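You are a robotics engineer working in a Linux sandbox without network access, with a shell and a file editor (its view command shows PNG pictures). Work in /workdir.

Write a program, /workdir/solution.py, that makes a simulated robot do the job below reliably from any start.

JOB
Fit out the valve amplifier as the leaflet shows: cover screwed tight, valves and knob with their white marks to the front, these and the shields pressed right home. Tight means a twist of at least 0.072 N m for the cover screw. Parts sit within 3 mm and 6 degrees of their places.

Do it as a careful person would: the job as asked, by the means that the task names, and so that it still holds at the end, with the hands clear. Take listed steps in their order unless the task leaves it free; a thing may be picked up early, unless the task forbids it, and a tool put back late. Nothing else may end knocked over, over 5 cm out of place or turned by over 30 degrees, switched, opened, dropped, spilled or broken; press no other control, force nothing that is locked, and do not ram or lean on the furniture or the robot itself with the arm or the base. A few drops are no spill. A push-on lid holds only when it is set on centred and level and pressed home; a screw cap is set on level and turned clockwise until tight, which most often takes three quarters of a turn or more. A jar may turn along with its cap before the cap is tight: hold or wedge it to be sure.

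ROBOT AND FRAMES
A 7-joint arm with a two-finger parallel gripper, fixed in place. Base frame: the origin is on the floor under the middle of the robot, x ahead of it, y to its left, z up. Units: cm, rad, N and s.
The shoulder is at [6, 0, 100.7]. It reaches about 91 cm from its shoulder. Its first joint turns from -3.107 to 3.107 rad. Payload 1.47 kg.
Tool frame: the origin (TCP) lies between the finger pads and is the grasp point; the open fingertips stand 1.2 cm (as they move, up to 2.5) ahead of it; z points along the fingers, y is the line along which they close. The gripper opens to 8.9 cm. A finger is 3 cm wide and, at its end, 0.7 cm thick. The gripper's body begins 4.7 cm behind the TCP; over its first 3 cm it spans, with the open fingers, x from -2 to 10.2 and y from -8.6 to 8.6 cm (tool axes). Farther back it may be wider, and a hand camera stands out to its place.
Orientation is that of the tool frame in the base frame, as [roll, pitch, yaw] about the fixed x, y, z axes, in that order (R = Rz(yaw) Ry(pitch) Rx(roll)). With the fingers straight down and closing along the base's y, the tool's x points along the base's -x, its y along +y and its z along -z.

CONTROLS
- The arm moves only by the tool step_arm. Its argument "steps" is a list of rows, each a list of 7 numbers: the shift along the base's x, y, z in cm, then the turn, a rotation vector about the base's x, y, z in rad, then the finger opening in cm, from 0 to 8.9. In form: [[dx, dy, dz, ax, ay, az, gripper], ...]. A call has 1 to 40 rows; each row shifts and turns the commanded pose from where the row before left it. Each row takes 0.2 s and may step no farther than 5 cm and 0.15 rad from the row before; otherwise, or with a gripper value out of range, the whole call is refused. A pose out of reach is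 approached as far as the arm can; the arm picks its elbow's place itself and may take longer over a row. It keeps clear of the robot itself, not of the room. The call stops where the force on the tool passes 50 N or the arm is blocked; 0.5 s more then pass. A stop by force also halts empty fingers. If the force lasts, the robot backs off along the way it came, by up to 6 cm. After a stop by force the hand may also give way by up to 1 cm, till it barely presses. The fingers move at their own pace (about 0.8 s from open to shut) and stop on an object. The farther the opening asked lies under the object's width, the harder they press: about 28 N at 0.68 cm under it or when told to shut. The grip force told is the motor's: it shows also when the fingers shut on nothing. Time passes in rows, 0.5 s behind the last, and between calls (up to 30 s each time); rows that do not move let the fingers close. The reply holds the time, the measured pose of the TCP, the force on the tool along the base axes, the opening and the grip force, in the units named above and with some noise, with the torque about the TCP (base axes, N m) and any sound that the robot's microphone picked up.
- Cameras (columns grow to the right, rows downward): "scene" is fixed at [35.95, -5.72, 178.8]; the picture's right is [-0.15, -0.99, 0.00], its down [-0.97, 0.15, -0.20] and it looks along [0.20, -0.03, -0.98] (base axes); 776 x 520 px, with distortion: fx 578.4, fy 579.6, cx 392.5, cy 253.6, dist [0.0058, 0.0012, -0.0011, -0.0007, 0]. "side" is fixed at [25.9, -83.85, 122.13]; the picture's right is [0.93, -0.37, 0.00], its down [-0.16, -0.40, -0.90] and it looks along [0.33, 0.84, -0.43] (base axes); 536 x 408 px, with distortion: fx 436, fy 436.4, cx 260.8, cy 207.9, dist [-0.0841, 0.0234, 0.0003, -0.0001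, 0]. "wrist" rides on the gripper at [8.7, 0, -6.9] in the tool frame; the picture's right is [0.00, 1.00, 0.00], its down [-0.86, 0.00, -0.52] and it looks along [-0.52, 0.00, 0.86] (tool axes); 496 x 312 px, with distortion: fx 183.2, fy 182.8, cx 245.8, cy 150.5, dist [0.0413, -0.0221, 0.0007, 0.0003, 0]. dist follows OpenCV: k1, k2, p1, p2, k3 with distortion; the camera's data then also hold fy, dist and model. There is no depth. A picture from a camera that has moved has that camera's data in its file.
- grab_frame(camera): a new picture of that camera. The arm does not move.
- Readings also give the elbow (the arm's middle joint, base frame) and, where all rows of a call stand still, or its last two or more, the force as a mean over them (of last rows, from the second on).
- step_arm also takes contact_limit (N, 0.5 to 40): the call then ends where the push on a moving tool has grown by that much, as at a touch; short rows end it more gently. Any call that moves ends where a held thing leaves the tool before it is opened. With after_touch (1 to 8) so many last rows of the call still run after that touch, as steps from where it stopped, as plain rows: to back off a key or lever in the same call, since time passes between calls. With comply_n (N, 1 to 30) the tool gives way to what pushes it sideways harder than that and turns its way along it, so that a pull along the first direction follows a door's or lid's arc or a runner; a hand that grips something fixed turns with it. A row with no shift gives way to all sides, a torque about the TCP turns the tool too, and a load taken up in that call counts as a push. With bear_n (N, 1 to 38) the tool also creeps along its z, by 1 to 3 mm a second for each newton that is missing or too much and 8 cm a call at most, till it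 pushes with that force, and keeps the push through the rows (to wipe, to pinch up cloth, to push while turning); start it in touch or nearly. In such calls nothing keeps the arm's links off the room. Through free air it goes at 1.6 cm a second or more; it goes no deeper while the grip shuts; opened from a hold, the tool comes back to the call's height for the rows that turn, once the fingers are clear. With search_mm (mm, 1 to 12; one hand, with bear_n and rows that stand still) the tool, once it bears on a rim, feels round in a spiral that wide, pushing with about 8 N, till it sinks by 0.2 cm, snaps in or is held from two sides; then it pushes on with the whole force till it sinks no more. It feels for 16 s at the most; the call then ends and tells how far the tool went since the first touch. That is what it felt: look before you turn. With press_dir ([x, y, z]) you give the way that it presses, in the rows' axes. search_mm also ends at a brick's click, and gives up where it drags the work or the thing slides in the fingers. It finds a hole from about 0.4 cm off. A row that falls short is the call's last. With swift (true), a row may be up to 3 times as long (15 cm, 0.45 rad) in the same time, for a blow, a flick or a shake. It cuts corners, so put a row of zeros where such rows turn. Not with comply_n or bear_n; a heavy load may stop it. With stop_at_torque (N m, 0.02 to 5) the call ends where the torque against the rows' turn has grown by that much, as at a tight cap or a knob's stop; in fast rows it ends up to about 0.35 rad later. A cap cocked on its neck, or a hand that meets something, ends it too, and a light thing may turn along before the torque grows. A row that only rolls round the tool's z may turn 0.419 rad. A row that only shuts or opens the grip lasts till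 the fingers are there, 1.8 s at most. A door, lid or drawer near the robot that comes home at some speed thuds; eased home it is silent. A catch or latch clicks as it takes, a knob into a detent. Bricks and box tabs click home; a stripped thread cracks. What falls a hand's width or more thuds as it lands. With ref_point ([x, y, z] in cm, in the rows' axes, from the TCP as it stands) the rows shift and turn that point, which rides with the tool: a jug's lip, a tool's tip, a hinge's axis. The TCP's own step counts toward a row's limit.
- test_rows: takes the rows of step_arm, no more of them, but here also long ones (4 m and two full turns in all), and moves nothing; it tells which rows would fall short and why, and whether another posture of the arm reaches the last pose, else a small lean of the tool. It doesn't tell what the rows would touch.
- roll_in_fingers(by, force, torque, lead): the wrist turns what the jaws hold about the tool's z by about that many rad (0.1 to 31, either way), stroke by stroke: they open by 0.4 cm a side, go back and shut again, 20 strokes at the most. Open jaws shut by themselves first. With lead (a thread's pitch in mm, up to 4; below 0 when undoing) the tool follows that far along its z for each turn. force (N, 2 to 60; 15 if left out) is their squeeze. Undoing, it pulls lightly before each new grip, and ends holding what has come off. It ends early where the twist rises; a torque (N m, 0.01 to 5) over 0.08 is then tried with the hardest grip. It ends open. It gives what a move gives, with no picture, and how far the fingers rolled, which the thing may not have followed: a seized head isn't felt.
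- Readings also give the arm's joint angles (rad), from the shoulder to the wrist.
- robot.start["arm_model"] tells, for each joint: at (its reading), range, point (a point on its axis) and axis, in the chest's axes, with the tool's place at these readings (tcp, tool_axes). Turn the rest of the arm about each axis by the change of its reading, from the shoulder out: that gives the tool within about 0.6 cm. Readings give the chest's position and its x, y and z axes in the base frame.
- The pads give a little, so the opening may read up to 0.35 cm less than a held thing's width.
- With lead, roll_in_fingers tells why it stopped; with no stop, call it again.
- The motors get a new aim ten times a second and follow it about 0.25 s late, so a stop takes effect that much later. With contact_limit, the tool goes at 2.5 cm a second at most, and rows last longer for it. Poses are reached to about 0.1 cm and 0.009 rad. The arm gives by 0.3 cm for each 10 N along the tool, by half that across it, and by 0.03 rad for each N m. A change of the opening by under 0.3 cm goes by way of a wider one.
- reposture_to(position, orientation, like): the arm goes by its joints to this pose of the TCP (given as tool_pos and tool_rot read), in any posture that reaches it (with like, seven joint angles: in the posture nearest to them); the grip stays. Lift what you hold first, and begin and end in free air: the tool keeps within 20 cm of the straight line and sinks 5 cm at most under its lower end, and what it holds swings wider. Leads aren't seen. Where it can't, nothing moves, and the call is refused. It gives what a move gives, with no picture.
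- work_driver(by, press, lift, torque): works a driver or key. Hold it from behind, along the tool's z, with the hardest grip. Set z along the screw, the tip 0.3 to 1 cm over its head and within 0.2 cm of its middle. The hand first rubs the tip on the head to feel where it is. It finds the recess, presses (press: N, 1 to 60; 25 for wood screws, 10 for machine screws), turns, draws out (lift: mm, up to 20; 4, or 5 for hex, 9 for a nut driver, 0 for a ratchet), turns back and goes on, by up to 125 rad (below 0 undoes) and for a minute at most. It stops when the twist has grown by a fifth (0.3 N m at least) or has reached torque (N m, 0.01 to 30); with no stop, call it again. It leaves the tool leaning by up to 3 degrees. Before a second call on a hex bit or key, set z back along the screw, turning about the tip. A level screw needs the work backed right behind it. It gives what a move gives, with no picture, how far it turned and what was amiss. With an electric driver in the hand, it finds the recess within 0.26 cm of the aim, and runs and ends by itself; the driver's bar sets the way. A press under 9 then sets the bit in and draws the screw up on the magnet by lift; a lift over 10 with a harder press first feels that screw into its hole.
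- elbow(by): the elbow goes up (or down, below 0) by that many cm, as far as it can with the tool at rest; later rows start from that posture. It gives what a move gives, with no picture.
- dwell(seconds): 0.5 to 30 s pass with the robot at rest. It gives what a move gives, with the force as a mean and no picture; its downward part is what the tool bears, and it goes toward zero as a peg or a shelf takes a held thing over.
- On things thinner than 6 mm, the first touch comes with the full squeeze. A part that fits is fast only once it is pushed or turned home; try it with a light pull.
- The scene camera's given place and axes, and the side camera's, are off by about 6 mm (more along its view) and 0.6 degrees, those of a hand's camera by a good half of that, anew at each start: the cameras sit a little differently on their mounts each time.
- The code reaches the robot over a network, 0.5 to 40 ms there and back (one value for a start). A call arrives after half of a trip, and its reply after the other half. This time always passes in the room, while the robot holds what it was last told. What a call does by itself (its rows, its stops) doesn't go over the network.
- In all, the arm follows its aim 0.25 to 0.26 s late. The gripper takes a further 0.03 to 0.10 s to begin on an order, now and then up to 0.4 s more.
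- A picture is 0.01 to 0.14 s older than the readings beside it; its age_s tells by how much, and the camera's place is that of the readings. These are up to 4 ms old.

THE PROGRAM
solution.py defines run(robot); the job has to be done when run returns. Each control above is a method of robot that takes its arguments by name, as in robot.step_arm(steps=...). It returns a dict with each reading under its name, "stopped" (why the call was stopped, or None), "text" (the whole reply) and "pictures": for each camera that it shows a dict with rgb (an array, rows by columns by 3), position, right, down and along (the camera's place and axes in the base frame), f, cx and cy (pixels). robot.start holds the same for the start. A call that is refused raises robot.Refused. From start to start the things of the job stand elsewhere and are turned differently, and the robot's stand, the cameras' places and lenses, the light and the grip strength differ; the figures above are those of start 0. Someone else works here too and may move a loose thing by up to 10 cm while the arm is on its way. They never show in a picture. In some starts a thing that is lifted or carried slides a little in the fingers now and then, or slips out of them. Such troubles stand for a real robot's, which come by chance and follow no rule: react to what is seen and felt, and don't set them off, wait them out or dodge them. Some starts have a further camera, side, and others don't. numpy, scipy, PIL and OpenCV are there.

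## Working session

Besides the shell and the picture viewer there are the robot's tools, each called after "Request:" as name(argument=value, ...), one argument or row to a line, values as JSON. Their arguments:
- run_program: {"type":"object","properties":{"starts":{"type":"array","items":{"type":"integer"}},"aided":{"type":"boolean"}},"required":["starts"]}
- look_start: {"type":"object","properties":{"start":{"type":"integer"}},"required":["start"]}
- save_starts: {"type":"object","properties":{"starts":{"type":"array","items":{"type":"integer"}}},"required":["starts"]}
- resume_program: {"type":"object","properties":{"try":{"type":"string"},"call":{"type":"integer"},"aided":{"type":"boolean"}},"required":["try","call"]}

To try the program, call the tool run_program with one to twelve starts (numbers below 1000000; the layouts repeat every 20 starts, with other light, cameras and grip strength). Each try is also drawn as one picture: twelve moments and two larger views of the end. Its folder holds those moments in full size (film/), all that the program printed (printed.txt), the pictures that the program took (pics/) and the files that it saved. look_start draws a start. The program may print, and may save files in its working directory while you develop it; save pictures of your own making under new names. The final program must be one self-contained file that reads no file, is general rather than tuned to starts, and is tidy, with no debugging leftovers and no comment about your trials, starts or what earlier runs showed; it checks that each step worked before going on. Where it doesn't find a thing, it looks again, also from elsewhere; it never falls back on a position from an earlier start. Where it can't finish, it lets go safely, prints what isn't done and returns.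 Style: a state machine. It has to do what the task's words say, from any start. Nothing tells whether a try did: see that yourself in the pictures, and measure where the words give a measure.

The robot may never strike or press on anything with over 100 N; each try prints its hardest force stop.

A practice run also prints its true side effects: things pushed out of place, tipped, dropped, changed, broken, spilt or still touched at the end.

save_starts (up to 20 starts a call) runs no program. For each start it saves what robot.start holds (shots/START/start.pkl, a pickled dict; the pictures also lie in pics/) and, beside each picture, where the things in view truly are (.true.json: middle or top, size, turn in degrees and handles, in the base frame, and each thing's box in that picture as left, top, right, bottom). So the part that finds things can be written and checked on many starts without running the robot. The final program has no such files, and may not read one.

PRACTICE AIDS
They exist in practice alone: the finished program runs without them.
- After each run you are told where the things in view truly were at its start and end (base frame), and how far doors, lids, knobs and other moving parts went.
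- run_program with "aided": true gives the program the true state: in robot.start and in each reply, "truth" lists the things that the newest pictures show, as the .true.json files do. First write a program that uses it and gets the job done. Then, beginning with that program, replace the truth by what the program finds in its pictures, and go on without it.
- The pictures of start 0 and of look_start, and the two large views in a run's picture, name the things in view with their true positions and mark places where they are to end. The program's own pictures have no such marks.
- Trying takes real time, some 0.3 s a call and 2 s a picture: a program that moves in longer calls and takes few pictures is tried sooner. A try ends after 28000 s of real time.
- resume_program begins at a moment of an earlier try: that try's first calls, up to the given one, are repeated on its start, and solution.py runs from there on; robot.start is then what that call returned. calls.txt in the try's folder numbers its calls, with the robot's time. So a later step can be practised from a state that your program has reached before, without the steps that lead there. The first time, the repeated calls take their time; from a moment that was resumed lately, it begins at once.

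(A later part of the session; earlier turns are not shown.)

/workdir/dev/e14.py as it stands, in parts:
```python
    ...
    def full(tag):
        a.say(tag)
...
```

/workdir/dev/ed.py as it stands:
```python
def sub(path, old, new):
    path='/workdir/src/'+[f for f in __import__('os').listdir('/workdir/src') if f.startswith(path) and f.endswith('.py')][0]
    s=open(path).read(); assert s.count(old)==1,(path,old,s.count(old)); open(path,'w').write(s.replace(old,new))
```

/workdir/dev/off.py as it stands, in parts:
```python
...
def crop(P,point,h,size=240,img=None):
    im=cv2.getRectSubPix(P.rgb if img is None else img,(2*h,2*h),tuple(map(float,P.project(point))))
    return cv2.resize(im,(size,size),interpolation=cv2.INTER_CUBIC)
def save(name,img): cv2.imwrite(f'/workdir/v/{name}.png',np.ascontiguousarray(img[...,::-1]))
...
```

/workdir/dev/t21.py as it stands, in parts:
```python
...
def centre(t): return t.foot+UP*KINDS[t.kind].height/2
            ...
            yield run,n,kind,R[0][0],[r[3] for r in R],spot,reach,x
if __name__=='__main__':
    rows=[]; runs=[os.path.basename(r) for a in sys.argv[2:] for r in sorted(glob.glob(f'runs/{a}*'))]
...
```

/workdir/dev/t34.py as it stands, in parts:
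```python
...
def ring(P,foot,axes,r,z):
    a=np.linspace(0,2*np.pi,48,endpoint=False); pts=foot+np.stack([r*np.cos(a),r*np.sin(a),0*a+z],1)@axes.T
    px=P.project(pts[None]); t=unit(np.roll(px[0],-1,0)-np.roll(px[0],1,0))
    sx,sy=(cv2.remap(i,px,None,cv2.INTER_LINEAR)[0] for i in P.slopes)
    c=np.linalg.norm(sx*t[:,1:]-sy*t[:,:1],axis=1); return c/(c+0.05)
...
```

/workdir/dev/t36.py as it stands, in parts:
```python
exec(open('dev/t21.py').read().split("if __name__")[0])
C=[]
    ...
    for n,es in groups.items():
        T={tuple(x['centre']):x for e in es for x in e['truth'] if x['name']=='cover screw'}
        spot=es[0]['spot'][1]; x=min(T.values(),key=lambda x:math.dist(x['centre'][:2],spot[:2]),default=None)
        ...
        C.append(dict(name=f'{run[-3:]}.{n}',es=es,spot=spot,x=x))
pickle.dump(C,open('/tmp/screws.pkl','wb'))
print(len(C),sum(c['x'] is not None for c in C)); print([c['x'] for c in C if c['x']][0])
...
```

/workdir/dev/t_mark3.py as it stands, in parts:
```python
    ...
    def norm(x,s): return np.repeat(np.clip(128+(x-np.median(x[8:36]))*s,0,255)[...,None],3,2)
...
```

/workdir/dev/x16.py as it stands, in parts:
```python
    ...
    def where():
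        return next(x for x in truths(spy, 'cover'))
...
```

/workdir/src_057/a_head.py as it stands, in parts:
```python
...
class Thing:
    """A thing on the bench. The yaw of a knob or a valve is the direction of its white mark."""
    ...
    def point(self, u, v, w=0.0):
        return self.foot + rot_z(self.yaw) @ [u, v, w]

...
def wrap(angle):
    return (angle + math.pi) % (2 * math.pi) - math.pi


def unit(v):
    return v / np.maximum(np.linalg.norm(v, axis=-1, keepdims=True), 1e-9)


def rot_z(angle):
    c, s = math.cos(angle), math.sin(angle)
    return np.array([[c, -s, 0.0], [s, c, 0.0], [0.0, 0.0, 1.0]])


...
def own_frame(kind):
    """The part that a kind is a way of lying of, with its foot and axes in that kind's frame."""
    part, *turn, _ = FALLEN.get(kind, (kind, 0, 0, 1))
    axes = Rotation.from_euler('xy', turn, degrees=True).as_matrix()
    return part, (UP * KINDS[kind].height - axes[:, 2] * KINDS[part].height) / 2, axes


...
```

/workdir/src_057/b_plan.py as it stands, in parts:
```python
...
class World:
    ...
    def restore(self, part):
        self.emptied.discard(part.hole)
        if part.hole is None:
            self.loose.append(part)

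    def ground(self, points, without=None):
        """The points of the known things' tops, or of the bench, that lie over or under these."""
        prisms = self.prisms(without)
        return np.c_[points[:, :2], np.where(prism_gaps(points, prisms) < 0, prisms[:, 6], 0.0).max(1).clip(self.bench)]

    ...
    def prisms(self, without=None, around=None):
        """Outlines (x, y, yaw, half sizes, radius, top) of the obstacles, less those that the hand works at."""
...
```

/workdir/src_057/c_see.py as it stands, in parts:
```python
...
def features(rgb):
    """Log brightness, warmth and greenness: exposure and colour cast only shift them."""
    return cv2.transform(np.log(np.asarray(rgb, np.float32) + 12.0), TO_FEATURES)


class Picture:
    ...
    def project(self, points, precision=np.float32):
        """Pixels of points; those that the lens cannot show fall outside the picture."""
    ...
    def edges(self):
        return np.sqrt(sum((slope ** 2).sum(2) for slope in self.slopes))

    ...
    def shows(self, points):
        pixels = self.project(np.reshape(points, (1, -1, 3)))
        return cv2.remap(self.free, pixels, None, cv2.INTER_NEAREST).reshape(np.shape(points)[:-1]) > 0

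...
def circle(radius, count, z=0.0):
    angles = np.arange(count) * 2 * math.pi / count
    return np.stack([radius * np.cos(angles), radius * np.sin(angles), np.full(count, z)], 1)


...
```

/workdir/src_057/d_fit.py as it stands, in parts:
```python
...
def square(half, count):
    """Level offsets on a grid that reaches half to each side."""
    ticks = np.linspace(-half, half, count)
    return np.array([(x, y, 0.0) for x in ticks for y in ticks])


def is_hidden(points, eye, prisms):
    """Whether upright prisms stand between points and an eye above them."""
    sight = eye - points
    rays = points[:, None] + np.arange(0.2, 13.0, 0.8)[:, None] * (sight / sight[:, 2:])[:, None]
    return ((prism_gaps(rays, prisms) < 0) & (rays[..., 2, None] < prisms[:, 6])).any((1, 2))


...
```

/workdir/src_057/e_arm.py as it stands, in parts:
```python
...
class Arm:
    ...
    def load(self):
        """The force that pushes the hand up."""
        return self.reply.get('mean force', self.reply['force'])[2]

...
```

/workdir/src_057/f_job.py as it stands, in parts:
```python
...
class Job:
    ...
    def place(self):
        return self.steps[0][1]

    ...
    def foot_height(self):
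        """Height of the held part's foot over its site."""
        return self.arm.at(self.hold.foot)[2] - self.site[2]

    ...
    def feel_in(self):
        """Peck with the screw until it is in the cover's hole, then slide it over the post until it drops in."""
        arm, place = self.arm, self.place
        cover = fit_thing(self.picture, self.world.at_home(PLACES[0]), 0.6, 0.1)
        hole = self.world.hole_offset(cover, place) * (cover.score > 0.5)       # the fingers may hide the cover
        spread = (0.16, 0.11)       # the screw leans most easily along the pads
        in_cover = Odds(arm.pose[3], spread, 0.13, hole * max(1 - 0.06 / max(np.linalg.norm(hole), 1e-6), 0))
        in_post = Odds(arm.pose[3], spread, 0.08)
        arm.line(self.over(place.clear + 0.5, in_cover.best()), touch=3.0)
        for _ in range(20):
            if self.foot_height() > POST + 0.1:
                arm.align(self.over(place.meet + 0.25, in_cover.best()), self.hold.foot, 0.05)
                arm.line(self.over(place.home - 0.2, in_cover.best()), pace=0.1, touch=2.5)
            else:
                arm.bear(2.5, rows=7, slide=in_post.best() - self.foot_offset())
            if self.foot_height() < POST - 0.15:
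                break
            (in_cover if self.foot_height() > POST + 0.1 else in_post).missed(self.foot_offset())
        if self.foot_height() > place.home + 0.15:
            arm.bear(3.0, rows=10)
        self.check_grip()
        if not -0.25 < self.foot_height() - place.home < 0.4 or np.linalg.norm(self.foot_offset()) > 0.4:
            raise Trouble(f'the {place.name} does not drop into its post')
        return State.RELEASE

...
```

```bash
cd /workdir; python3 - <<'E'
exec(open('dev/ed.py').read())
sub('f',"if not -0.25 < self.foot_height() - place.home < 0.4","if not -0.5 < self.foot_height() - place.home < 0.4")
E
cat > dev/t38.py <<'E'
exec(open('dev/t21.py').read().split("if __name__")[0])
C=pickle.load(open('/tmp/screws.pkl','rb'))
for i,c in enumerate(C):
    x=c['x']; print(i,c['name'],len(c['es']),c['spot'],x and (x['centre'],x['tilt'],x['yaw']))
rows=[]
for i,c in enumerate(C):
    if not c['x'] or c['x']['tilt']<30: continue
    ims=[]
    for e in c['es']:
        P=restore(e)[3]; d=math.dist(P.place,c['x']['centre']); im=crop(P,np.array(c['x']['centre']),int(2.0*183/d),160); im=np.clip(im*(110/max(np.median(im),40)),0,255).astype(np.uint8); ims.append(im)
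    cv2.putText(ims[0],f"{i}",(2,12),0,0.4,(255,255,0)); rows.append(np.hstack(ims+[0*ims[0]]*(4-len(ims))))
rows=rows[:14]
save('a',np.vstack([np.hstack(rows[i:i+2]) for i in range(0,len(rows),2)]))
E
python3 dev/t38.py
```

```text
0 160.59 4 [ 55.39 -13.63  78.72] ([56.0, -13.8, 79.1], 81, -127.0)
1 160.67 4 [ 50.22 -41.61  72.92] None
2 160.101 4 [ 55.92 -37.95  72.92] ([55.3, -38.6, 73.3], 81, 139.0)
3 160.109 4 [ 50.27 -41.79  72.92] None
4 161.52 4 [60.46 -3.18 73.09] None
5 161.60 4 [60.36 -0.91 73.09] None
6 161.70 4 [54.6  -1.2  73.09] ([54.4, -1.7, 73.3], 81, 174.0)
7 161.101 4 [ 55.7  -29.81  75.49] None
8 161.109 4 [ 47.44 -24.82  73.09] ([47.3, -24.8, 73.3], 81, 108.0)
9 162.54 4 [ 73.8  -28.24  73.04] ([73.8, -29.0, 73.3], 81, -154.0)
10 162.62 4 [ 73.89 -30.27  73.04] ([73.8, -29.0, 73.3], 81, -154.0)
11 162.90 4 [ 73.64 -28.31  73.04] ([73.8, -29.0, 73.3], 81, -154.0)
12 162.98 4 [72.01  0.61 78.84] None
13 162.109 4 [72.96  5.11 84.04] ([72.7, 5.1, 84.3], 80, -166.0)
14 163.53 4 [ 47.57 -25.28  72.94] None
15 163.61 4 [58.85 14.63 72.94] None
16 163.70 4 [ 55.7  -27.03  72.94] ([55.9, -27.2, 73.3], 81, -160.0)
17 163.103 4 [ 53.96 -22.19  72.94] ([54.1, -22.4, 73.3], 80, -121.0)
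18 163.111 4 [ 61.9  -29.92  75.34] None
19 164.57 4 [ 67.02 -34.92  73.04] ([67.7, -35.1, 73.3], 81, 93.0)
20 164.65 4 [ 69.79 -38.27  75.44] None
21 164.89 4 [ 67.02 -34.92  73.04] ([67.7, -35.1, 73.3], 81, 93.0)
22 164.97 4 [ 62.51 -30.2   73.04] ([62.4, -31.2, 73.3], 81, 171.0)
23 165.59 4 [70.37 -5.03 72.97] ([70.6, -4.6, 73.3], 81, 12.0)
24 165.67 4 [ 64.94 -42.32  72.97] None
25 165.99 4 [ 58.43 -27.21  72.97] ([58.6, -27.3, 74.0], 0, -167.0)
26 165.107 4 [70.37 -5.03 72.97] ([70.6, -4.6, 73.3], 81, 12.0)
27 166.51 4 [ 49.27 -36.8   73.  ] ([49.7, -36.8, 73.3], 81, -95.0)
28 166.59 4 [ 39.16 -44.72  73.  ] None
29 166.86 4 [ 43.33 -34.59  73.  ] ([43.9, -35.0, 73.3], 81, 98.0)
30 166.94 4 [ 39.16 -44.72  73.  ] None
31 167.58 4 [ 70.16 -11.14  78.72] ([70.0, -10.9, 79.8], 0, -110.0)
32 167.66 4 [82.25 -8.62 72.92] None
33 167.95 4 [ 70.16 -11.14  78.72] ([70.0, -10.9, 79.8], 0, -110.0)
34 167.103 4 [ 64.89 -20.87  72.92] ([65.1, -20.8, 74.0], 0, -160.0)
35 168.54 4 [ 70.96 -33.82  75.39] None
36 168.62 4 [ 65.01 -24.49  72.99] ([65.8, -24.9, 73.3], 81, 115.0)
37 168.94 4 [ 62.6  -20.31  72.99] ([63.4, -20.6, 73.3], 81, -108.0)
38 168.103 4 [ 65.01 -24.49  72.99] ([65.8, -24.9, 73.3], 81, 115.0)
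39 169.69 4 [ 67.67 -32.91  73.07] ([67.2, -32.9, 74.0], 0, -144.0)
40 169.77 4 [ 69.84 -39.94  75.47] ([70.0, -39.8, 75.6], 0, -158.0)
41 169.104 4 [ 55.75 -24.89  73.07] ([55.5, -24.3, 73.3], 80, -169.0)
42 169.112 4 [ 67.46 -32.8   73.07] ([67.2, -32.9, 74.0], 0, -144.0)
43 170.54 4 [ 69.92 -31.94  74.89] None
44 170.62 4 [ 63.84 -27.68  73.09] ([63.5, -27.3, 73.3], 81, 167.0)
45 170.93 4 [ 63.68 -24.05  73.09] ([63.3, -24.4, 74.0], 0, -177.0)
46 170.101 4 [ 63.84 -27.68  73.09] ([63.5, -27.3, 73.3], 81, 167.0)
47 171.52 4 [ 62.91 -16.21  73.03] ([62.7, -16.0, 74.0], 0, 178.0)
48 171.80 4 [ 62.72 -16.09  73.03] ([62.7, -16.0, 74.0], 0, 178.0)
49 171.88 4 [61.05 -9.92 78.83] ([61.0, -10.3, 79.1], 79, -113.0)
```

View /workdir/v/a.png

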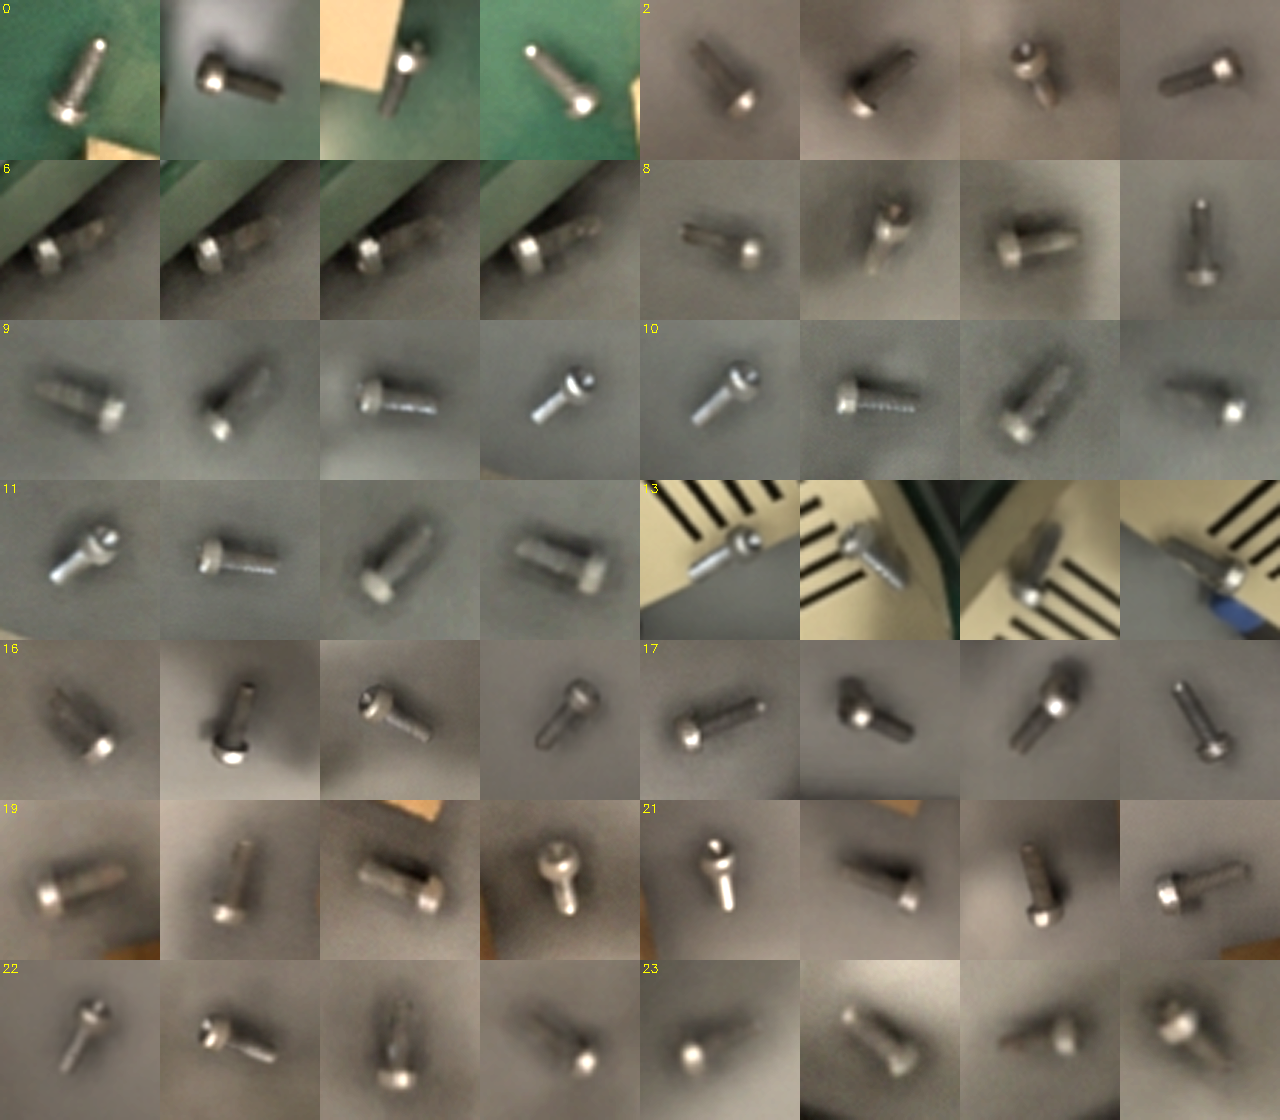

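```bash
cd /workdir; cat > dev/t39.py <<'E'
exec(open('dev/t21.py').read().split("if __name__")[0])
C=pickle.load(open('/tmp/screws.pkl','rb'))
for c in C:
    R=[restore(e) for e in c['es']]; c['w']=R[0][0]; c['Ps']=[r[3] for r in R]
PAR=dict(k=2.2,s1=0.12,s2=0.6,sat=0.15,hs=0.2,gs=0.25,wg=1.0,reach=2.2)
def maps(P,spot,p):
    scale=P.focal[0]/math.dist(P.place,spot)
    odd=P.features-features(cv2.medianBlur(P.rgb,2*round(p['k']*scale/2)+1))
    size=np.linalg.norm(cv2.GaussianBlur(odd,(0,0),0.6),axis=2); size=size/(size+p['sat'])
    g=np.maximum(odd[...,0]-np.abs(odd[...,1:]).sum(2)*p.get('col',0),0); g=g/(g+p['gs'])
    B=lambda im,s:cv2.GaussianBlur(im,(0,0),s*scale)
    return B(size,p['s1'])-B(size,p['s2']), B(size,p['hs'])-B(size,p['s2']*1.3), B(g,p['hs'])-B(g,p['s2']*1.3)
def scores(Ps,M,w,kind,feet,yaws,p):
    _,foot,axes=own_frame(kind)
    own=foot+np.outer((0.2,0.55,0.9,1.25,1.75),axes[:,2])
    pts=feet[None,:,None]+np.array([own@rot_z(y).T for y in yaws])[:,None]   # yaw, foot, point
    out=[];prisms=w.prisms()
    for P,(a,b,g) in zip(Ps,M):
        flat=pts.reshape(-1,5,3); px=P.project(flat)
        S=lambda im,q:np.concatenate([cv2.remap(im,np.ascontiguousarray(q[i:i+30000]),None,cv2.INTER_LINEAR) for i in range(0,len(q),30000)])
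        sh=S(a,px[:,:4]).mean(1); hd=S(b,px[:,4:])[:,0]; gl=S(g,px[:,4:])[:,0]
        ok=np.tile(P.shows(feet+UP*0.4)&~is_hidden(feet+UP*KINDS[kind].height,P.place,prisms),len(yaws))
        out.append(np.where(ok,[sh,hd,gl],np.nan))
    out=np.array(out); n=np.isfinite(out[:,0]).sum(0)
    m=np.nansum(out,0)/np.maximum(n,2)
    return m.reshape(3,len(yaws),len(feet))
def comb(m,p):
    return p.get('f',lambda m:m[0]+0.5*m[1]+p['wg']*m[2])(m)
def find(c,p):
    w,Ps,spot=c['w'],c['Ps'],c['spot']; M=[maps(P,spot,p) for P in Ps]; res=[]
    feet=w.ground(spot+square(p['reach'],int(2*p['reach']/0.1)+1))
    for kind in ('screw','lying screw'):
        yaws=np.radians(np.arange(0,360,10)) if kind!='screw' else np.zeros(1)
        m=scores(Ps,M,w,kind,feet,yaws,p); s=comb(m,p); t,a=np.unravel_index(np.argmax(s),s.shape)
        res.append((Thing(kind,feet[a],yaws[t],s[t,a]),m[:,t,a]))
    return sorted(res,key=lambda r:-r[0].score)
if __name__=='__main__':
    p=dict(PAR); exec(' '.join(sys.argv[1:]))
    for i,c in enumerate(C):
        (f,m),(f2,_)=find(c,p); x=c['x']
        print(i,f'{f.kind:12s}{f.score:.2f} (other {f2.score:.2f})',m,f.foot[2].round(1),x and ((centre(f)-x['centre']).round(2),x['tilt'],round(math.degrees(wrap(f.yaw-math.radians(x['yaw']))))))
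E
time python3 dev/t39.py
```

```text
0 lying screw 0.62 (other 0.33) [0.23 0.28 0.25] 78.7 (array([-0.11, -0.03, -0.06]), 81, -53)
1 lying screw 0.37 (other 0.35) [0.25 0.09 0.07] 72.9 None
2 lying screw 0.51 (other 0.24) [0.22 0.25 0.17] 72.9 (array([ 0.02,  0.05, -0.06]), 81, 91)
3 lying screw 0.35 (other 0.34) [0.24 0.09 0.06] 72.9 None
4 lying screw 0.14 (other 0.11) [0.01 0.04 0.11] 73.1 None
5 lying screw 0.60 (other 0.37) [0.25 0.19 0.25] 73.1 None
6 lying screw 0.78 (other 0.74) [0.29 0.25 0.37] 73.1 (array([-0.4 ,  0.  ,  0.11]), 81, -74)
7 lying screw 0.52 (other 0.44) [0.16 0.2  0.27] 75.5 None
8 lying screw 0.47 (other 0.22) [0.15 0.2  0.21] 73.1 (array([ 0.04, -0.12,  0.11]), 81, 92)
9 lying screw 0.53 (other 0.26) [0.16 0.22 0.26] 73.0 (array([0.3 , 0.06, 0.06]), 81, 84)
10 lying screw 0.54 (other 0.23) [0.11 0.26 0.3 ] 73.0 (array([-0.31,  0.13,  0.06]), 81, 44)
11 lying screw 0.60 (other 0.27) [0.17 0.23 0.31] 73.0 (array([0.34, 0.09, 0.06]), 81, 84)
12 lying screw 0.47 (other 0.40) [0.07 0.17 0.32] 78.8 None
13 lying screw 0.49 (other 0.32) [0.16 0.13 0.26] 78.8 (array([ 0.56, -1.99, -5.14]), 80, -124)
14 lying screw 0.28 (other 0.18) [0.12 0.08 0.12] 81.0 None
15 lying screw 0.78 (other 0.61) [0.22 0.32 0.4 ] 75.5 None
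16 lying screw 0.51 (other 0.30) [0.2  0.29 0.16] 72.9 (array([ 0.2 ,  0.07, -0.04]), 81, 70)
17 lying screw 0.56 (other 0.26) [0.29 0.27 0.13] 72.9 (array([-0.14,  0.01, -0.04]), 80, -89)
18 screw       0.46 (other 0.44) [0.21 0.25 0.12] 72.9 None
19 lying screw 0.49 (other 0.43) [0.14 0.2  0.25] 73.0 (array([-0.08, -0.22,  0.06]), 81, -103)
20 lying screw 0.44 (other 0.38) [0.11 0.2  0.23] 75.4 None
21 lying screw 0.49 (other 0.29) [0.19 0.26 0.18] 73.0 (array([-0.08,  0.08,  0.06]), 81, -83)
22 lying screw 0.53 (other 0.35) [0.15 0.25 0.25] 73.0 (array([0.21, 0.1 , 0.06]), 81, 119)
23 lying screw 0.55 (other 0.25) [0.12 0.22 0.32] 73.0 (array([ 0.27, -0.03, -0.01]), 81, 38)
24 screw       0.19 (other 0.18) [0.09 0.06 0.07] 73.0 None
25 screw       0.52 (other 0.41) [0.18 0.22 0.22] 73.0 (array([-0.07,  0.09, -0.03]), 0, 167)
26 lying screw 0.58 (other 0.25) [0.13 0.24 0.33] 73.0 (array([-0.03,  0.07, -0.01]), 81, 58)
27 lying screw 0.52 (other 0.24) [0.18 0.22 0.23] 73.0 (array([-0.03, -0.1 ,  0.02]), 81, 85)
28 lying screw 0.36 (other 0.36) [ 0.26  0.24 -0.02] 73.0 None
29 lying screw 0.57 (other 0.26) [0.17 0.23 0.29] 73.0 (array([-0.07, -0.19,  0.02]), 81, -138)
30 lying screw 0.36 (other 0.36) [ 0.25  0.25 -0.01] 73.0 None
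31 screw       0.84 (other 0.74) [0.29 0.33 0.38] 78.7 (array([-0.04,  0.06, -0.08]), 0, 110)
32 screw       0.00 (other 0.00) [0. 0. 0.] 72.9 None
33 screw       0.76 (other 0.71) [0.27 0.3  0.34] 78.7 (array([-0.04,  0.06, -0.08]), 0, 110)
34 screw       0.57 (other 0.47) [0.14 0.23 0.31] 72.9 (array([-0.21,  0.13, -0.08]), 0, 160)
35 lying screw 0.52 (other 0.40) [0.17 0.2  0.25] 73.0 None
36 lying screw 0.53 (other 0.32) [0.26 0.28 0.13] 73.0 (array([0.01, 0.01, 0.01]), 81, -125)
37 lying screw 0.66 (other 0.45) [0.19 0.28 0.33] 73.0 (array([0.1 , 0.09, 0.01]), 81, 98)
38 lying screw 0.52 (other 0.25) [0.23 0.25 0.17] 73.0 (array([ 0.01, -0.09,  0.01]), 81, -135)
39 lying screw 0.44 (other 0.34) [0.13 0.16 0.22] 73.1 (array([ 0.67, -0.31, -0.61]), 0, 114)
40 screw       0.54 (other 0.50) [0.15 0.24 0.27] 73.1 (array([-0.86, -2.04, -1.53]), 0, 158)
41 lying screw 0.54 (other 0.40) [0.17 0.19 0.28] 73.1 (array([ 0.35, -0.19,  0.09]), 80, 109)
42 screw       0.65 (other 0.45) [0.17 0.2  0.38] 73.1 (array([ 0.06, -0.  ,  0.07]), 0, 144)
43 screw       0.58 (other 0.54) [0.14 0.25 0.31] 73.1 None
44 lying screw 0.61 (other 0.32) [0.26 0.25 0.22] 73.1 (array([0.04, 0.02, 0.11]), 81, 113)
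45 screw       0.69 (other 0.65) [0.05 0.26 0.51] 73.1 (array([-0.12,  0.15,  0.09]), 0, 177)
46 lying screw 0.57 (other 0.29) [0.25 0.22 0.21] 73.1 (array([0.04, 0.02, 0.11]), 81, 113)
47 screw       0.71 (other 0.55) [0.17 0.26 0.41] 73.0 (array([-0.19,  0.19,  0.03]), 0, -178)
48 screw       0.71 (other 0.50) [0.17 0.27 0.4 ] 73.0 (array([-0.18,  0.21,  0.03]), 0, -178)
49 lying screw 0.65 (other 0.31) [0.2  0.24 0.33] 78.8 (array([-0.75,  0.78,  0.05]), 79, -47)
real	0m20.131s
user	0m16.653s
sys	0m3.472s
```

```bash
cd /workdir; cat > dev/t40.py <<'E'
exec(open('dev/t39.py').read().split("if __name__=='__main__'")[0].replace('if __name__','if  __name__',0)) if False else exec(open('dev/t39.py').read().rsplit("if __name__",1)[0])
def show(c,f,tag,size=150):
    ims=[]
    for P in c['Ps']:
        ctr=centre(f); h=int(2.6*183/math.dist(P.place,ctr)); im=crop(P,ctr,h,size); im=np.clip(im*(110/max(np.median(im),40)),0,255).astype(np.uint8)
        _,foot,axes=own_frame(f.kind)
        for z,col in ((0,(0,255,255)),(1.75,(255,0,0))):
            cv2.circle(im,tuple(np.round((P.project(f.point(*(foot+z*axes[:,2])))-P.project(ctr)+h)*size/2/h).astype(int)),2,col,-1)
        ims.append(im)
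    cv2.putText(ims[0],tag,(2,12),0,0.4,(255,255,0)); return np.hstack(ims+[0*ims[0]]*(4-len(ims)))
def sheet(rows,name='a'):
    rows=rows+[0*rows[0]]*(len(rows)%2); save(name,np.vstack([np.hstack(rows[i:i+2]) for i in range(0,len(rows),2)]))
if __name__=='__main__':
    sheet([show(C[i],f:=find(C[i],PAR)[0][0],f'{i} {f.kind} {f.score:.2f}') for i in map(int,sys.argv[1:])])
E
python3 dev/t40.py 1 5 7 12 15 18 20 35 43 40 39 49 10 41 13 6
```

```text
(no output)
```

View /workdir/v/a.png

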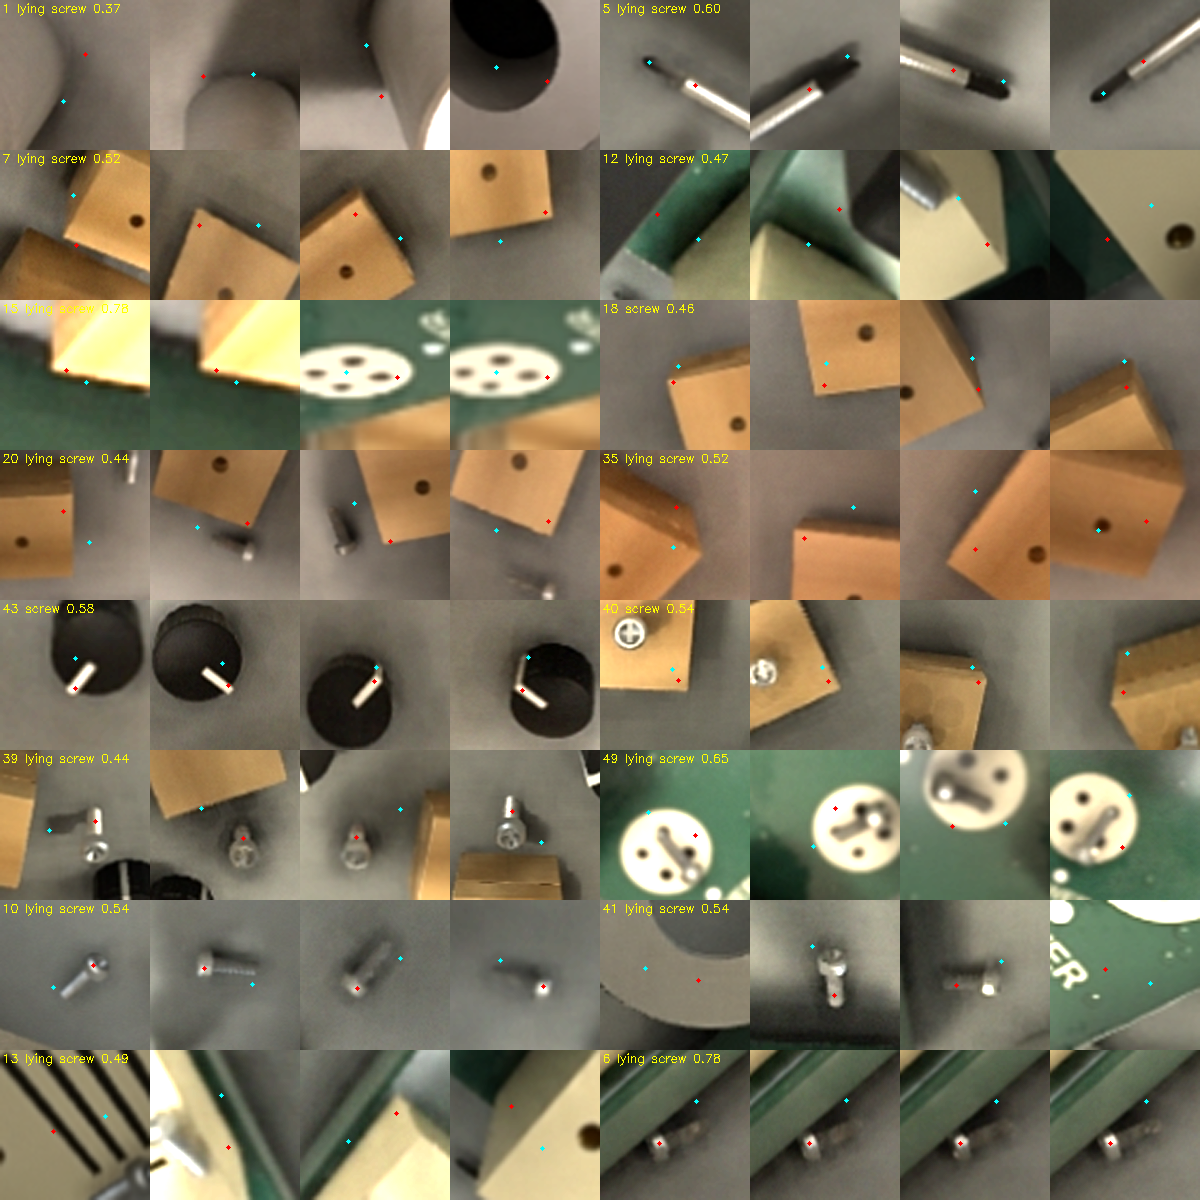

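```bash
cd /workdir; cat > dev/t41.py <<'E'
exec(open('dev/t21.py').read().split("if __name__")[0])
C=pickle.load(open('/tmp/screws.pkl','rb'))
for c in C:
    R=[restore(e) for e in c['es']]; c['w']=R[0][0]; c['Ps']=[r[3] for r in R]
    c['T']=list({tuple(x['centre']):x for e in c['es'] for x in e['truth'] if x['name']=='cover screw'}.values())
FN=['side','sidemin','head','glint','shanksal','ring','ringmax','chroma','beyond','tipend','shankdark','shankbright','headsal','ring2']
def prep(P,spot):
    scale=P.focal[0]/math.dist(P.place,spot)
    f=cv2.GaussianBlur(P.features,(0,0),0.6)
    odd=f-features(cv2.medianBlur(P.rgb,2*round(1.1*scale)+1))
    P.odd=odd; P.f=f; P.ed=P.edges()
def feats(P,kind,feet,yaw):
    _,foot,axes=own_frame(kind); ends=(foot+np.outer((0.0,1.72),axes[:,2]))@rot_z(yaw).T
    mid=feet.mean(0); T,H=P.project(mid+ends); scale=P.focal[0]/((mid+ends[1]-P.place)@P.axes[:,2])
    d=unit(H-T); n=np.array([-d[1],d[0]],np.float32); L=np.linalg.norm(H-T)/scale
    base=P.project(feet+ends[1])[:,None]
    def S(im,uv):
        uv=np.array(uv,np.float32); return cv2.remap(im,(base+scale*(uv[:,:1]*d+uv[:,1:]*n)).astype(np.float32),None,cv2.INTER_LINEAR)
    def ori(uv,nrm):
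        nrm=np.array(nrm,np.float32); nrm=nrm[:,:1]*d+nrm[:,1:]*n; sx,sy=(S(im,uv) for im in P.slopes)
        a=np.linalg.norm(sx*nrm[:,:1]+sy*nrm[:,1:],axis=2); b=np.linalg.norm(sx*nrm[:,1:]-sy*nrm[:,:1],axis=2); c=np.maximum(a-b,0); return c/(c+0.04)
    us=np.linspace(-L+0.1,min(-0.55,-L+0.1),4)
    l,r=(ori([(u,v) for u in us],[(0,1)]*4).mean(1) for v in (0.21,-0.21))
    ang=np.radians(np.arange(-120,121,30)); ring=np.c_[np.cos(ang),np.sin(ang)]
    head=ori(ring*(0.36,0.45),ring).mean(1)
    o=S(P.odd,np.r_[circle(0.22,6)[:,:2],[(0,0)]]); g=np.maximum(o[...,0],0); glint=(g/(g+0.25)).mean(1); hs=np.linalg.norm(o,axis=2); hs=(hs/(hs+0.15)).mean(1)
    o2=S(P.odd,[(u,0) for u in us]); sal=np.linalg.norm(o2,axis=2); sal=(sal/(sal+0.15)).mean(1)
    dk=np.maximum(-o2[...,0],0); br=np.maximum(o2[...,0],0)
    def cap(m): return np.r_[ring[1:-1]*(0.45+m),[(u,v) for u in us[::2] for v in (0.25+m,-0.25-m)],(-L,0)-ring[1:-1]*(0.2+m)]
    e=S(P.ed,cap(0.45)); e=e/(e+0.08); e2=S(P.ed,cap(0.9)); e2=e2/(e2+0.08)
    ch=np.linalg.norm(S(P.f,[(0,0),(us[1],0)])[...,1:],axis=2).mean(1)
    bey=ori([(u,v) for u in (0.8,1.1,-L-0.5,-L-0.8) for v in (0.21,-0.21)],[(0,1)]*8).mean(1)
    tip=ori([(-L-0.03,v) for v in (-0.08,0.08)],[(1,0)]*2).mean(1)
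    return np.c_[(l+r)/2,np.minimum(l,r),head,glint,sal,e.mean(1),e.max(1),ch,bey,tip,(dk/(dk+0.15)).mean(1),(br/(br+0.15)).mean(1),hs,e2.mean(1)]
def allf(c,kind,feet,yaws):
    tot=0;n=0;prisms=c['w'].prisms()
    for P in c['Ps']:
        ok=P.shows(feet+UP*0.4)&~is_hidden(feet+UP*KINDS[kind].height,P.place,prisms)
        tot=tot+np.array([feats(P,kind,feet,y) for y in yaws])*ok[:,None]; n=n+ok
    return tot/np.maximum(n,1)[:,None],n
for c in C:
    for P in c['Ps']: prep(P,c['spot'])
YAWS={'screw':np.zeros(1),'lying screw':np.radians(np.arange(0,360,10))}
def show(c,f,tag,size=150):
    ims=[]
    for P in c['Ps']:
        ctr=centre(f); h=int(2.0*183/math.dist(P.place,ctr)); im=crop(P,ctr,h,size); im=np.clip(im*(110/max(np.median(im),40)),0,255).astype(np.uint8)
        _,foot,axes=own_frame(f.kind)
        for z,col in ((0,(0,255,255)),(1.72,(255,0,0))):
            cv2.circle(im,tuple(np.round((P.project(f.point(*(foot+z*axes[:,2])))-P.project(ctr)+h)*size/2/h).astype(int)),2,col,-1)
        ims.append(im)
    cv2.putText(ims[0],tag,(2,12),0,0.4,(255,255,0)); return np.hstack(ims+[0*ims[0]]*(4-len(ims)))
def sheet(rows,name='a',n=2):
    rows=rows+[0*rows[0]]*(-len(rows)%n); save(name,np.vstack([np.hstack(rows[i:i+n]) for i in range(0,len(rows),n)]))
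W0=np.array([1,1,1,1,0.5,-1,0,0,0,0.3,0,0,0,0.])
#MAIN
rows=[];POS={}
for i,c in enumerate(C):
    x=c['x']
    if not x or i==40: continue
    kind='screw' if x['tilt']<30 else 'lying screw'
    feet=c['w'].ground(np.array(x['centre'])+square(0.15,7)); feet[:,2]=np.median(feet[:,2])
    F,n=allf(c,kind,feet,YAWS[kind]); s=F@W0; t,a=np.unravel_index(np.argmax(s),s.shape)
    POS[i]=f=Thing(kind,feet[a],YAWS[kind][t],s[t,a]); print(i,kind,round(f.score,2),n[a],F[t,a],(centre(f)-x['centre']))
    if kind!='screw': rows.append(show(c,f,str(i),105))
pickle.dump({i:vars(f) for i,f in POS.items()},open('/tmp/spos.pkl','wb'))
sheet(rows,n=3)
E
time python3 dev/t41.py
```

```text
0 lying screw 2.69 4 [0.71 0.65 0.62 0.41 0.74 0.24 0.49 0.14 0.07 0.56 0.28 0.4  0.76 0.25] [ 0.    0.   -0.06]
2 lying screw 1.66 4 [0.55 0.52 0.28 0.18 0.58 0.21 0.34 0.18 0.03 0.19 0.53 0.02 0.53 0.12] [ 0.1   0.15 -0.06]
6 lying screw 2.28 4 [0.88 0.86 0.19 0.04 0.86 0.3  0.76 0.11 0.21 0.61 0.   0.86 0.26 0.25] [0.1  0.1  0.11]
8 lying screw 1.31 4 [0.51 0.47 0.2  0.03 0.54 0.24 0.41 0.15 0.02 0.24 0.11 0.4  0.4  0.14] [-0.05 -0.1   0.11]
9 lying screw 1.68 4 [0.56 0.43 0.33 0.33 0.41 0.21 0.35 0.07 0.02 0.09 0.03 0.35 0.54 0.13] [0.05 0.1  0.06]
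10 lying screw 1.68 4 [0.44 0.33 0.39 0.43 0.46 0.21 0.31 0.06 0.02 0.24 0.14 0.29 0.57 0.13] [0.   0.1  0.06]
11 lying screw 1.95 4 [0.54 0.43 0.48 0.46 0.43 0.24 0.38 0.07 0.02 0.23 0.   0.39 0.59 0.13] [0.   0.05 0.06]
13 lying screw 1.72 4 [0.54 0.37 0.47 0.23 0.69 0.3  0.77 0.1  0.22 0.23 0.35 0.28 0.57 0.31] [-0.05  0.15  0.06]
16 lying screw 1.38 4 [0.38 0.21 0.42 0.2  0.49 0.19 0.32 0.13 0.04 0.37 0.49 0.   0.58 0.13] [ 0.05  0.05 -0.04]
17 lying screw 1.81 4 [0.6  0.46 0.44 0.1  0.71 0.17 0.3  0.13 0.02 0.12 0.71 0.   0.62 0.11] [ 0.15 -0.1  -0.04]
19 lying screw 1.59 4 [0.44 0.37 0.37 0.36 0.52 0.25 0.35 0.18 0.04 0.17 0.16 0.35 0.56 0.17] [-0.1   0.05  0.06]
21 lying screw 1.69 4 [0.57 0.49 0.27 0.24 0.59 0.19 0.33 0.16 0.04 0.1  0.36 0.21 0.6  0.13] [-0.15  0.    0.06]
22 lying screw 1.42 4 [0.43 0.25 0.31 0.34 0.54 0.22 0.35 0.14 0.02 0.15 0.26 0.27 0.55 0.13] [-0.1   0.15  0.06]
23 lying screw 1.29 4 [0.2  0.16 0.46 0.42 0.45 0.26 0.41 0.14 0.06 0.29 0.28 0.16 0.57 0.18] [ 0.    0.1  -0.01]
25 screw 1.86 4 [0.53 0.49 0.33 0.31 0.6  0.19 0.35 0.15 0.06 0.3  0.12 0.47 0.49 0.15] [-0.05  0.   -0.03]
26 lying screw 1.39 4 [0.28 0.2  0.41 0.41 0.59 0.27 0.43 0.14 0.05 0.24 0.59 0.   0.61 0.17] [ 0.05 -0.1  -0.01]
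27 lying screw 1.63 4 [0.62 0.53 0.18 0.1  0.59 0.22 0.36 0.15 0.01 0.43 0.   0.59 0.43 0.12] [-0.1   0.1   0.02]
29 lying screw 1.66 3 [0.5  0.41 0.37 0.34 0.51 0.29 0.42 0.18 0.03 0.26 0.41 0.1  0.57 0.17] [-0.15  0.1   0.02]
31 screw 3.06 3 [0.8  0.79 0.58 0.59 0.82 0.28 0.59 0.08 0.21 0.56 0.21 0.59 0.79 0.22] [-0.1   0.1  -0.08]
33 screw 2.79 4 [0.82 0.78 0.49 0.5  0.8  0.31 0.65 0.1  0.13 0.36 0.17 0.6  0.74 0.26] [ 0.    0.05 -0.08]
34 screw 2.29 4 [0.59 0.55 0.51 0.57 0.72 0.38 0.73 0.09 0.16 0.3  0.18 0.54 0.69 0.38] [-0.15  0.15 -0.08]
36 lying screw 1.94 4 [0.6  0.54 0.38 0.2  0.69 0.17 0.32 0.19 0.02 0.13 0.5  0.18 0.6  0.1 ] [-0.1   0.1   0.01]
37 lying screw 2.16 4 [0.65 0.53 0.43 0.49 0.46 0.23 0.37 0.19 0.12 0.17 0.1  0.35 0.62 0.22] [-0.05  0.05  0.01]
38 lying screw 1.66 4 [0.53 0.43 0.34 0.25 0.61 0.2  0.33 0.18 0.03 0.02 0.47 0.13 0.57 0.11] [-0.1   0.1   0.01]
39 screw 2.32 4 [0.81 0.74 0.44 0.23 0.63 0.34 0.57 0.16 0.08 0.37 0.   0.62 0.48 0.25] [0.05 0.05 0.07]
41 lying screw 1.93 2 [0.55 0.44 0.43 0.35 0.6  0.33 0.48 0.14 0.05 0.61 0.   0.59 0.5  0.29] [0.   0.   0.09]
42 screw 2.75 4 [0.78 0.74 0.67 0.55 0.64 0.34 0.49 0.16 0.03 0.11 0.   0.62 0.66 0.24] [0.05 0.05 0.07]
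44 lying screw 1.78 4 [0.43 0.36 0.43 0.33 0.64 0.17 0.42 0.11 0.03 0.28 0.64 0.   0.62 0.14] [0.05 0.05 0.11]
45 screw 2.49 4 [0.63 0.48 0.8  0.73 0.36 0.43 0.64 0.14 0.39 0.38 0.   0.33 0.81 0.37] [-0.05 -0.1   0.09]
46 lying screw 1.76 4 [0.54 0.41 0.41 0.27 0.64 0.22 0.56 0.1  0.01 0.15 0.64 0.   0.56 0.15] [-0.05  0.05  0.11]
47 screw 1.97 3 [0.51 0.28 0.54 0.58 0.58 0.34 0.54 0.13 0.24 0.35 0.02 0.48 0.7  0.33] [-0.15  0.1   0.03]
48 screw 2.15 3 [0.53 0.38 0.58 0.55 0.59 0.34 0.53 0.14 0.22 0.52 0.   0.56 0.69 0.31] [-0.05  0.05  0.03]
49 lying screw 2.24 4 [0.75 0.71 0.21 0.5  0.81 0.47 0.73 0.25 0.01 0.45 0.8  0.   0.68 0.37] [ 0.15 -0.05  0.05]
real	0m8.492s
user	0m6.962s
sys	0m1.481s
```

View /workdir/v/a.png

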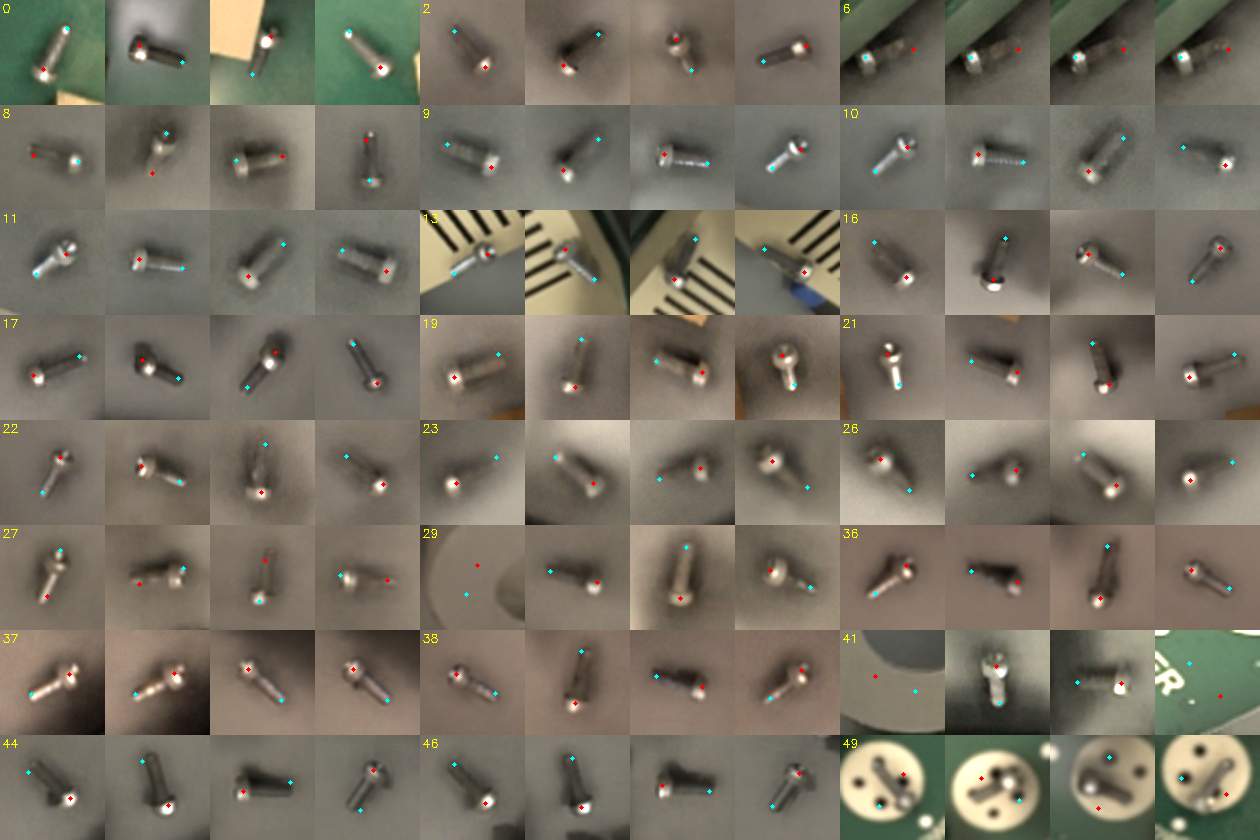

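```bash
cd /workdir; cat > dev/t42.py <<'E'
exec(open('dev/t41.py').read().split("#MAIN")[0])
POS={i:Thing(**f) for i,f in pickle.load(open('/tmp/spos.pkl','rb')).items()}
for i in (6,8,27): POS[i].yaw+=math.pi
POS[49].yaw=None
def head(kind,feet,yaw):
    _,foot,axes=own_frame(kind); return feet+rot_z(yaw)@(foot+1.72*axes[:,2])
D=[]
for i,c in enumerate(C):
    feet=c['w'].ground(c['spot']+square(2.4,49)); X=[];Y=[];M=[]
    others=[np.array(x['centre']) for x in c['T']]
    p=POS.get(i)
    if p and p.yaw is None:
        P=c['Ps'][0]; ys=np.radians(np.arange(0,360,10)); F,n=allf(c,p.kind,np.array([[*c['x']['centre'][:2],p.foot[2]]]),ys); p.foot=np.r_[c['x']['centre'][:2],p.foot[2]]; p.yaw=ys[np.argmax(F[:,0,0]+F[:,0,10]+F[:,0,12])]; p=None
    for kind,yaws in YAWS.items():
        F,n=allf(c,kind,feet,yaws)
        for t,y in enumerate(yaws):
            lab=np.zeros(len(feet),int)
            for o in others:
                if p is None or math.dist(o,centre(p))>0.6: lab[np.linalg.norm(feet[:,:2]-o[:2],axis=1)<2.0]=-1
            if p and kind==p.kind:
                dh=np.linalg.norm(head(kind,feet,y)-head(kind,p.foot,p.yaw),axis=1); da=abs(wrap(y-p.yaw)) if kind!='screw' else 0
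                lab[(dh<0.35)&(da<0.45)]=-1; lab[(dh<0.17)&(da<0.2)]=1
            lab[n<2]=-1
            X.append(np.c_[F[t],np.full(len(feet),kind=='screw'),np.ones(len(feet))].astype(np.float32)); Y.append(lab); M.append(np.c_[feet,np.full(len(feet),y),np.full(len(feet),kind=='screw'),n].astype(np.float32))
    D.append(tuple(map(np.concatenate,(X,Y,M))))
pickle.dump((D,{i:vars(f) for i,f in POS.items()},FN),open('/tmp/sfeat.pkl','wb'))
E
time python3 dev/t42.py
cat > dev/t43.py <<'E'
import pickle,sys,numpy as np
from scipy.optimize import minimize
from scipy.special import logsumexp, expit
np.set_printoptions(precision=2,suppress=True,linewidth=200)
D,POS,FN=pickle.load(open('/tmp/sfeat.pkl','rb')); FN=FN+['upright','bias']
def train(cols,lam=0.004,cases=None):
    w=np.array([1,1,1,1,0.5,-1,0,0,0,0.3,0,0,0,0.,0,-1.5])[cols]*4; cases=cases or range(len(D)); N={i:np.zeros((0,len(cols))) for i in cases}
    for it in range(5):
        Ps=[]
        for i in cases:
            X,Y,_=D[i]; s=X[:,cols]@w.astype(np.float32); neg=np.flatnonzero(Y==0); top=neg[np.argpartition(-s[neg],60)[:60]] if len(neg)>60 else neg
            N[i]=np.unique(np.r_[N[i],X[top][:,cols]],axis=0)
            if (Y==1).any(): Ps.append((i,X[Y==1][:,cols].astype(float)))
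        def loss(w):
            L=lam*(w[:-1]**2).sum(); g=2*lam*np.r_[w[:-1],0]
            def sm(X): s=X@w*3; l=logsumexp(s); return l/3,np.exp(s-l)@X
            for i in cases:
                if len(N[i]): v,d=sm(N[i]); L+=np.logaddexp(0,v); g=g+expit(v)*d
            for i,X in Ps:
                v,d=sm(X); L+=np.logaddexp(0,-v); g=g-expit(-v)*d
                v2,d2=sm(N[i]); L+=np.logaddexp(0,v2-v); g=g+expit(v2-v)*(d2-d)
            return L,g
        r=minimize(loss,w,jac=True,method='L-BFGS-B'); w=r.x
    return w,r.fun
def report(cols,w,verbose=False):
    ok=bad=miss=fp=0
    for i,(X,Y,M) in enumerate(D):
        s=X[:,cols]@w; p=s[Y==1].max() if (Y==1).any() else None; n=s[Y==0].max() if (Y==0).any() else -9
        if p is not None: ok+=p>max(n,0); bad+=n>max(p,0); miss+=max(p,n)<0
        else: fp+=n>0
        if verbose and (n>-1 or (p is not None and p<1)): print(i,p and round(p,1),round(n,1))
    return dict(ok=int(ok),bad=int(bad),miss=int(miss),fp=int(fp))
if __name__=='__main__':
    for names in sys.argv[1:]:
        cols=[k for k,n in enumerate(FN) if n in names.split(',')+['bias'] or names=='all']
        w,l=train(cols); print(round(l,1),{FN[k]:round(float(x),1) for k,x in zip(cols,w)},report(cols,w,len(sys.argv)==2))
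E
time python3 dev/t43.py all
```

```text
2 0.4 -3.1
6 -3.1 -2.3
8 -0.6 -2.5
9 3.2 1.0
10 2.7 -0.2
11 4.9 -0.6
13 -5.2 -7.4
21 0.2 -1.8
23 0.1 -1.8
26 -0.9 -1.3
27 0.9 -2.0
31 7.1 -0.0
34 -0.1 -3.7
36 0.9 -3.1
38 0.1 -1.6
41 0.7 0.4
44 1.3 -0.0
45 4.8 1.2
46 -0.2 -1.5
47 3.4 -0.6
49 None -0.8
35.0 {'side': 9.5, 'sidemin': -2.4, 'head': 11.1, 'glint': 10.1, 'shanksal': 3.2, 'ring': 2.4, 'ringmax': -12.3, 'chroma': -5.8, 'beyond': -10.3, 'tipend': 2.9, 'shankdark': -2.1, 'shankbright': -0.3, 'headsal': 1.7, 'ring2': -11.1, 'upright': 1.4, 'bias': -5.8} {'ok': 26, 'bad': 0, 'miss': 6, 'fp': 0}
real	1m16.934s
user	1m12.014s
sys	0m4.727s

real	0m3.815s
user	0m6.940s
sys	0m0.266s
```

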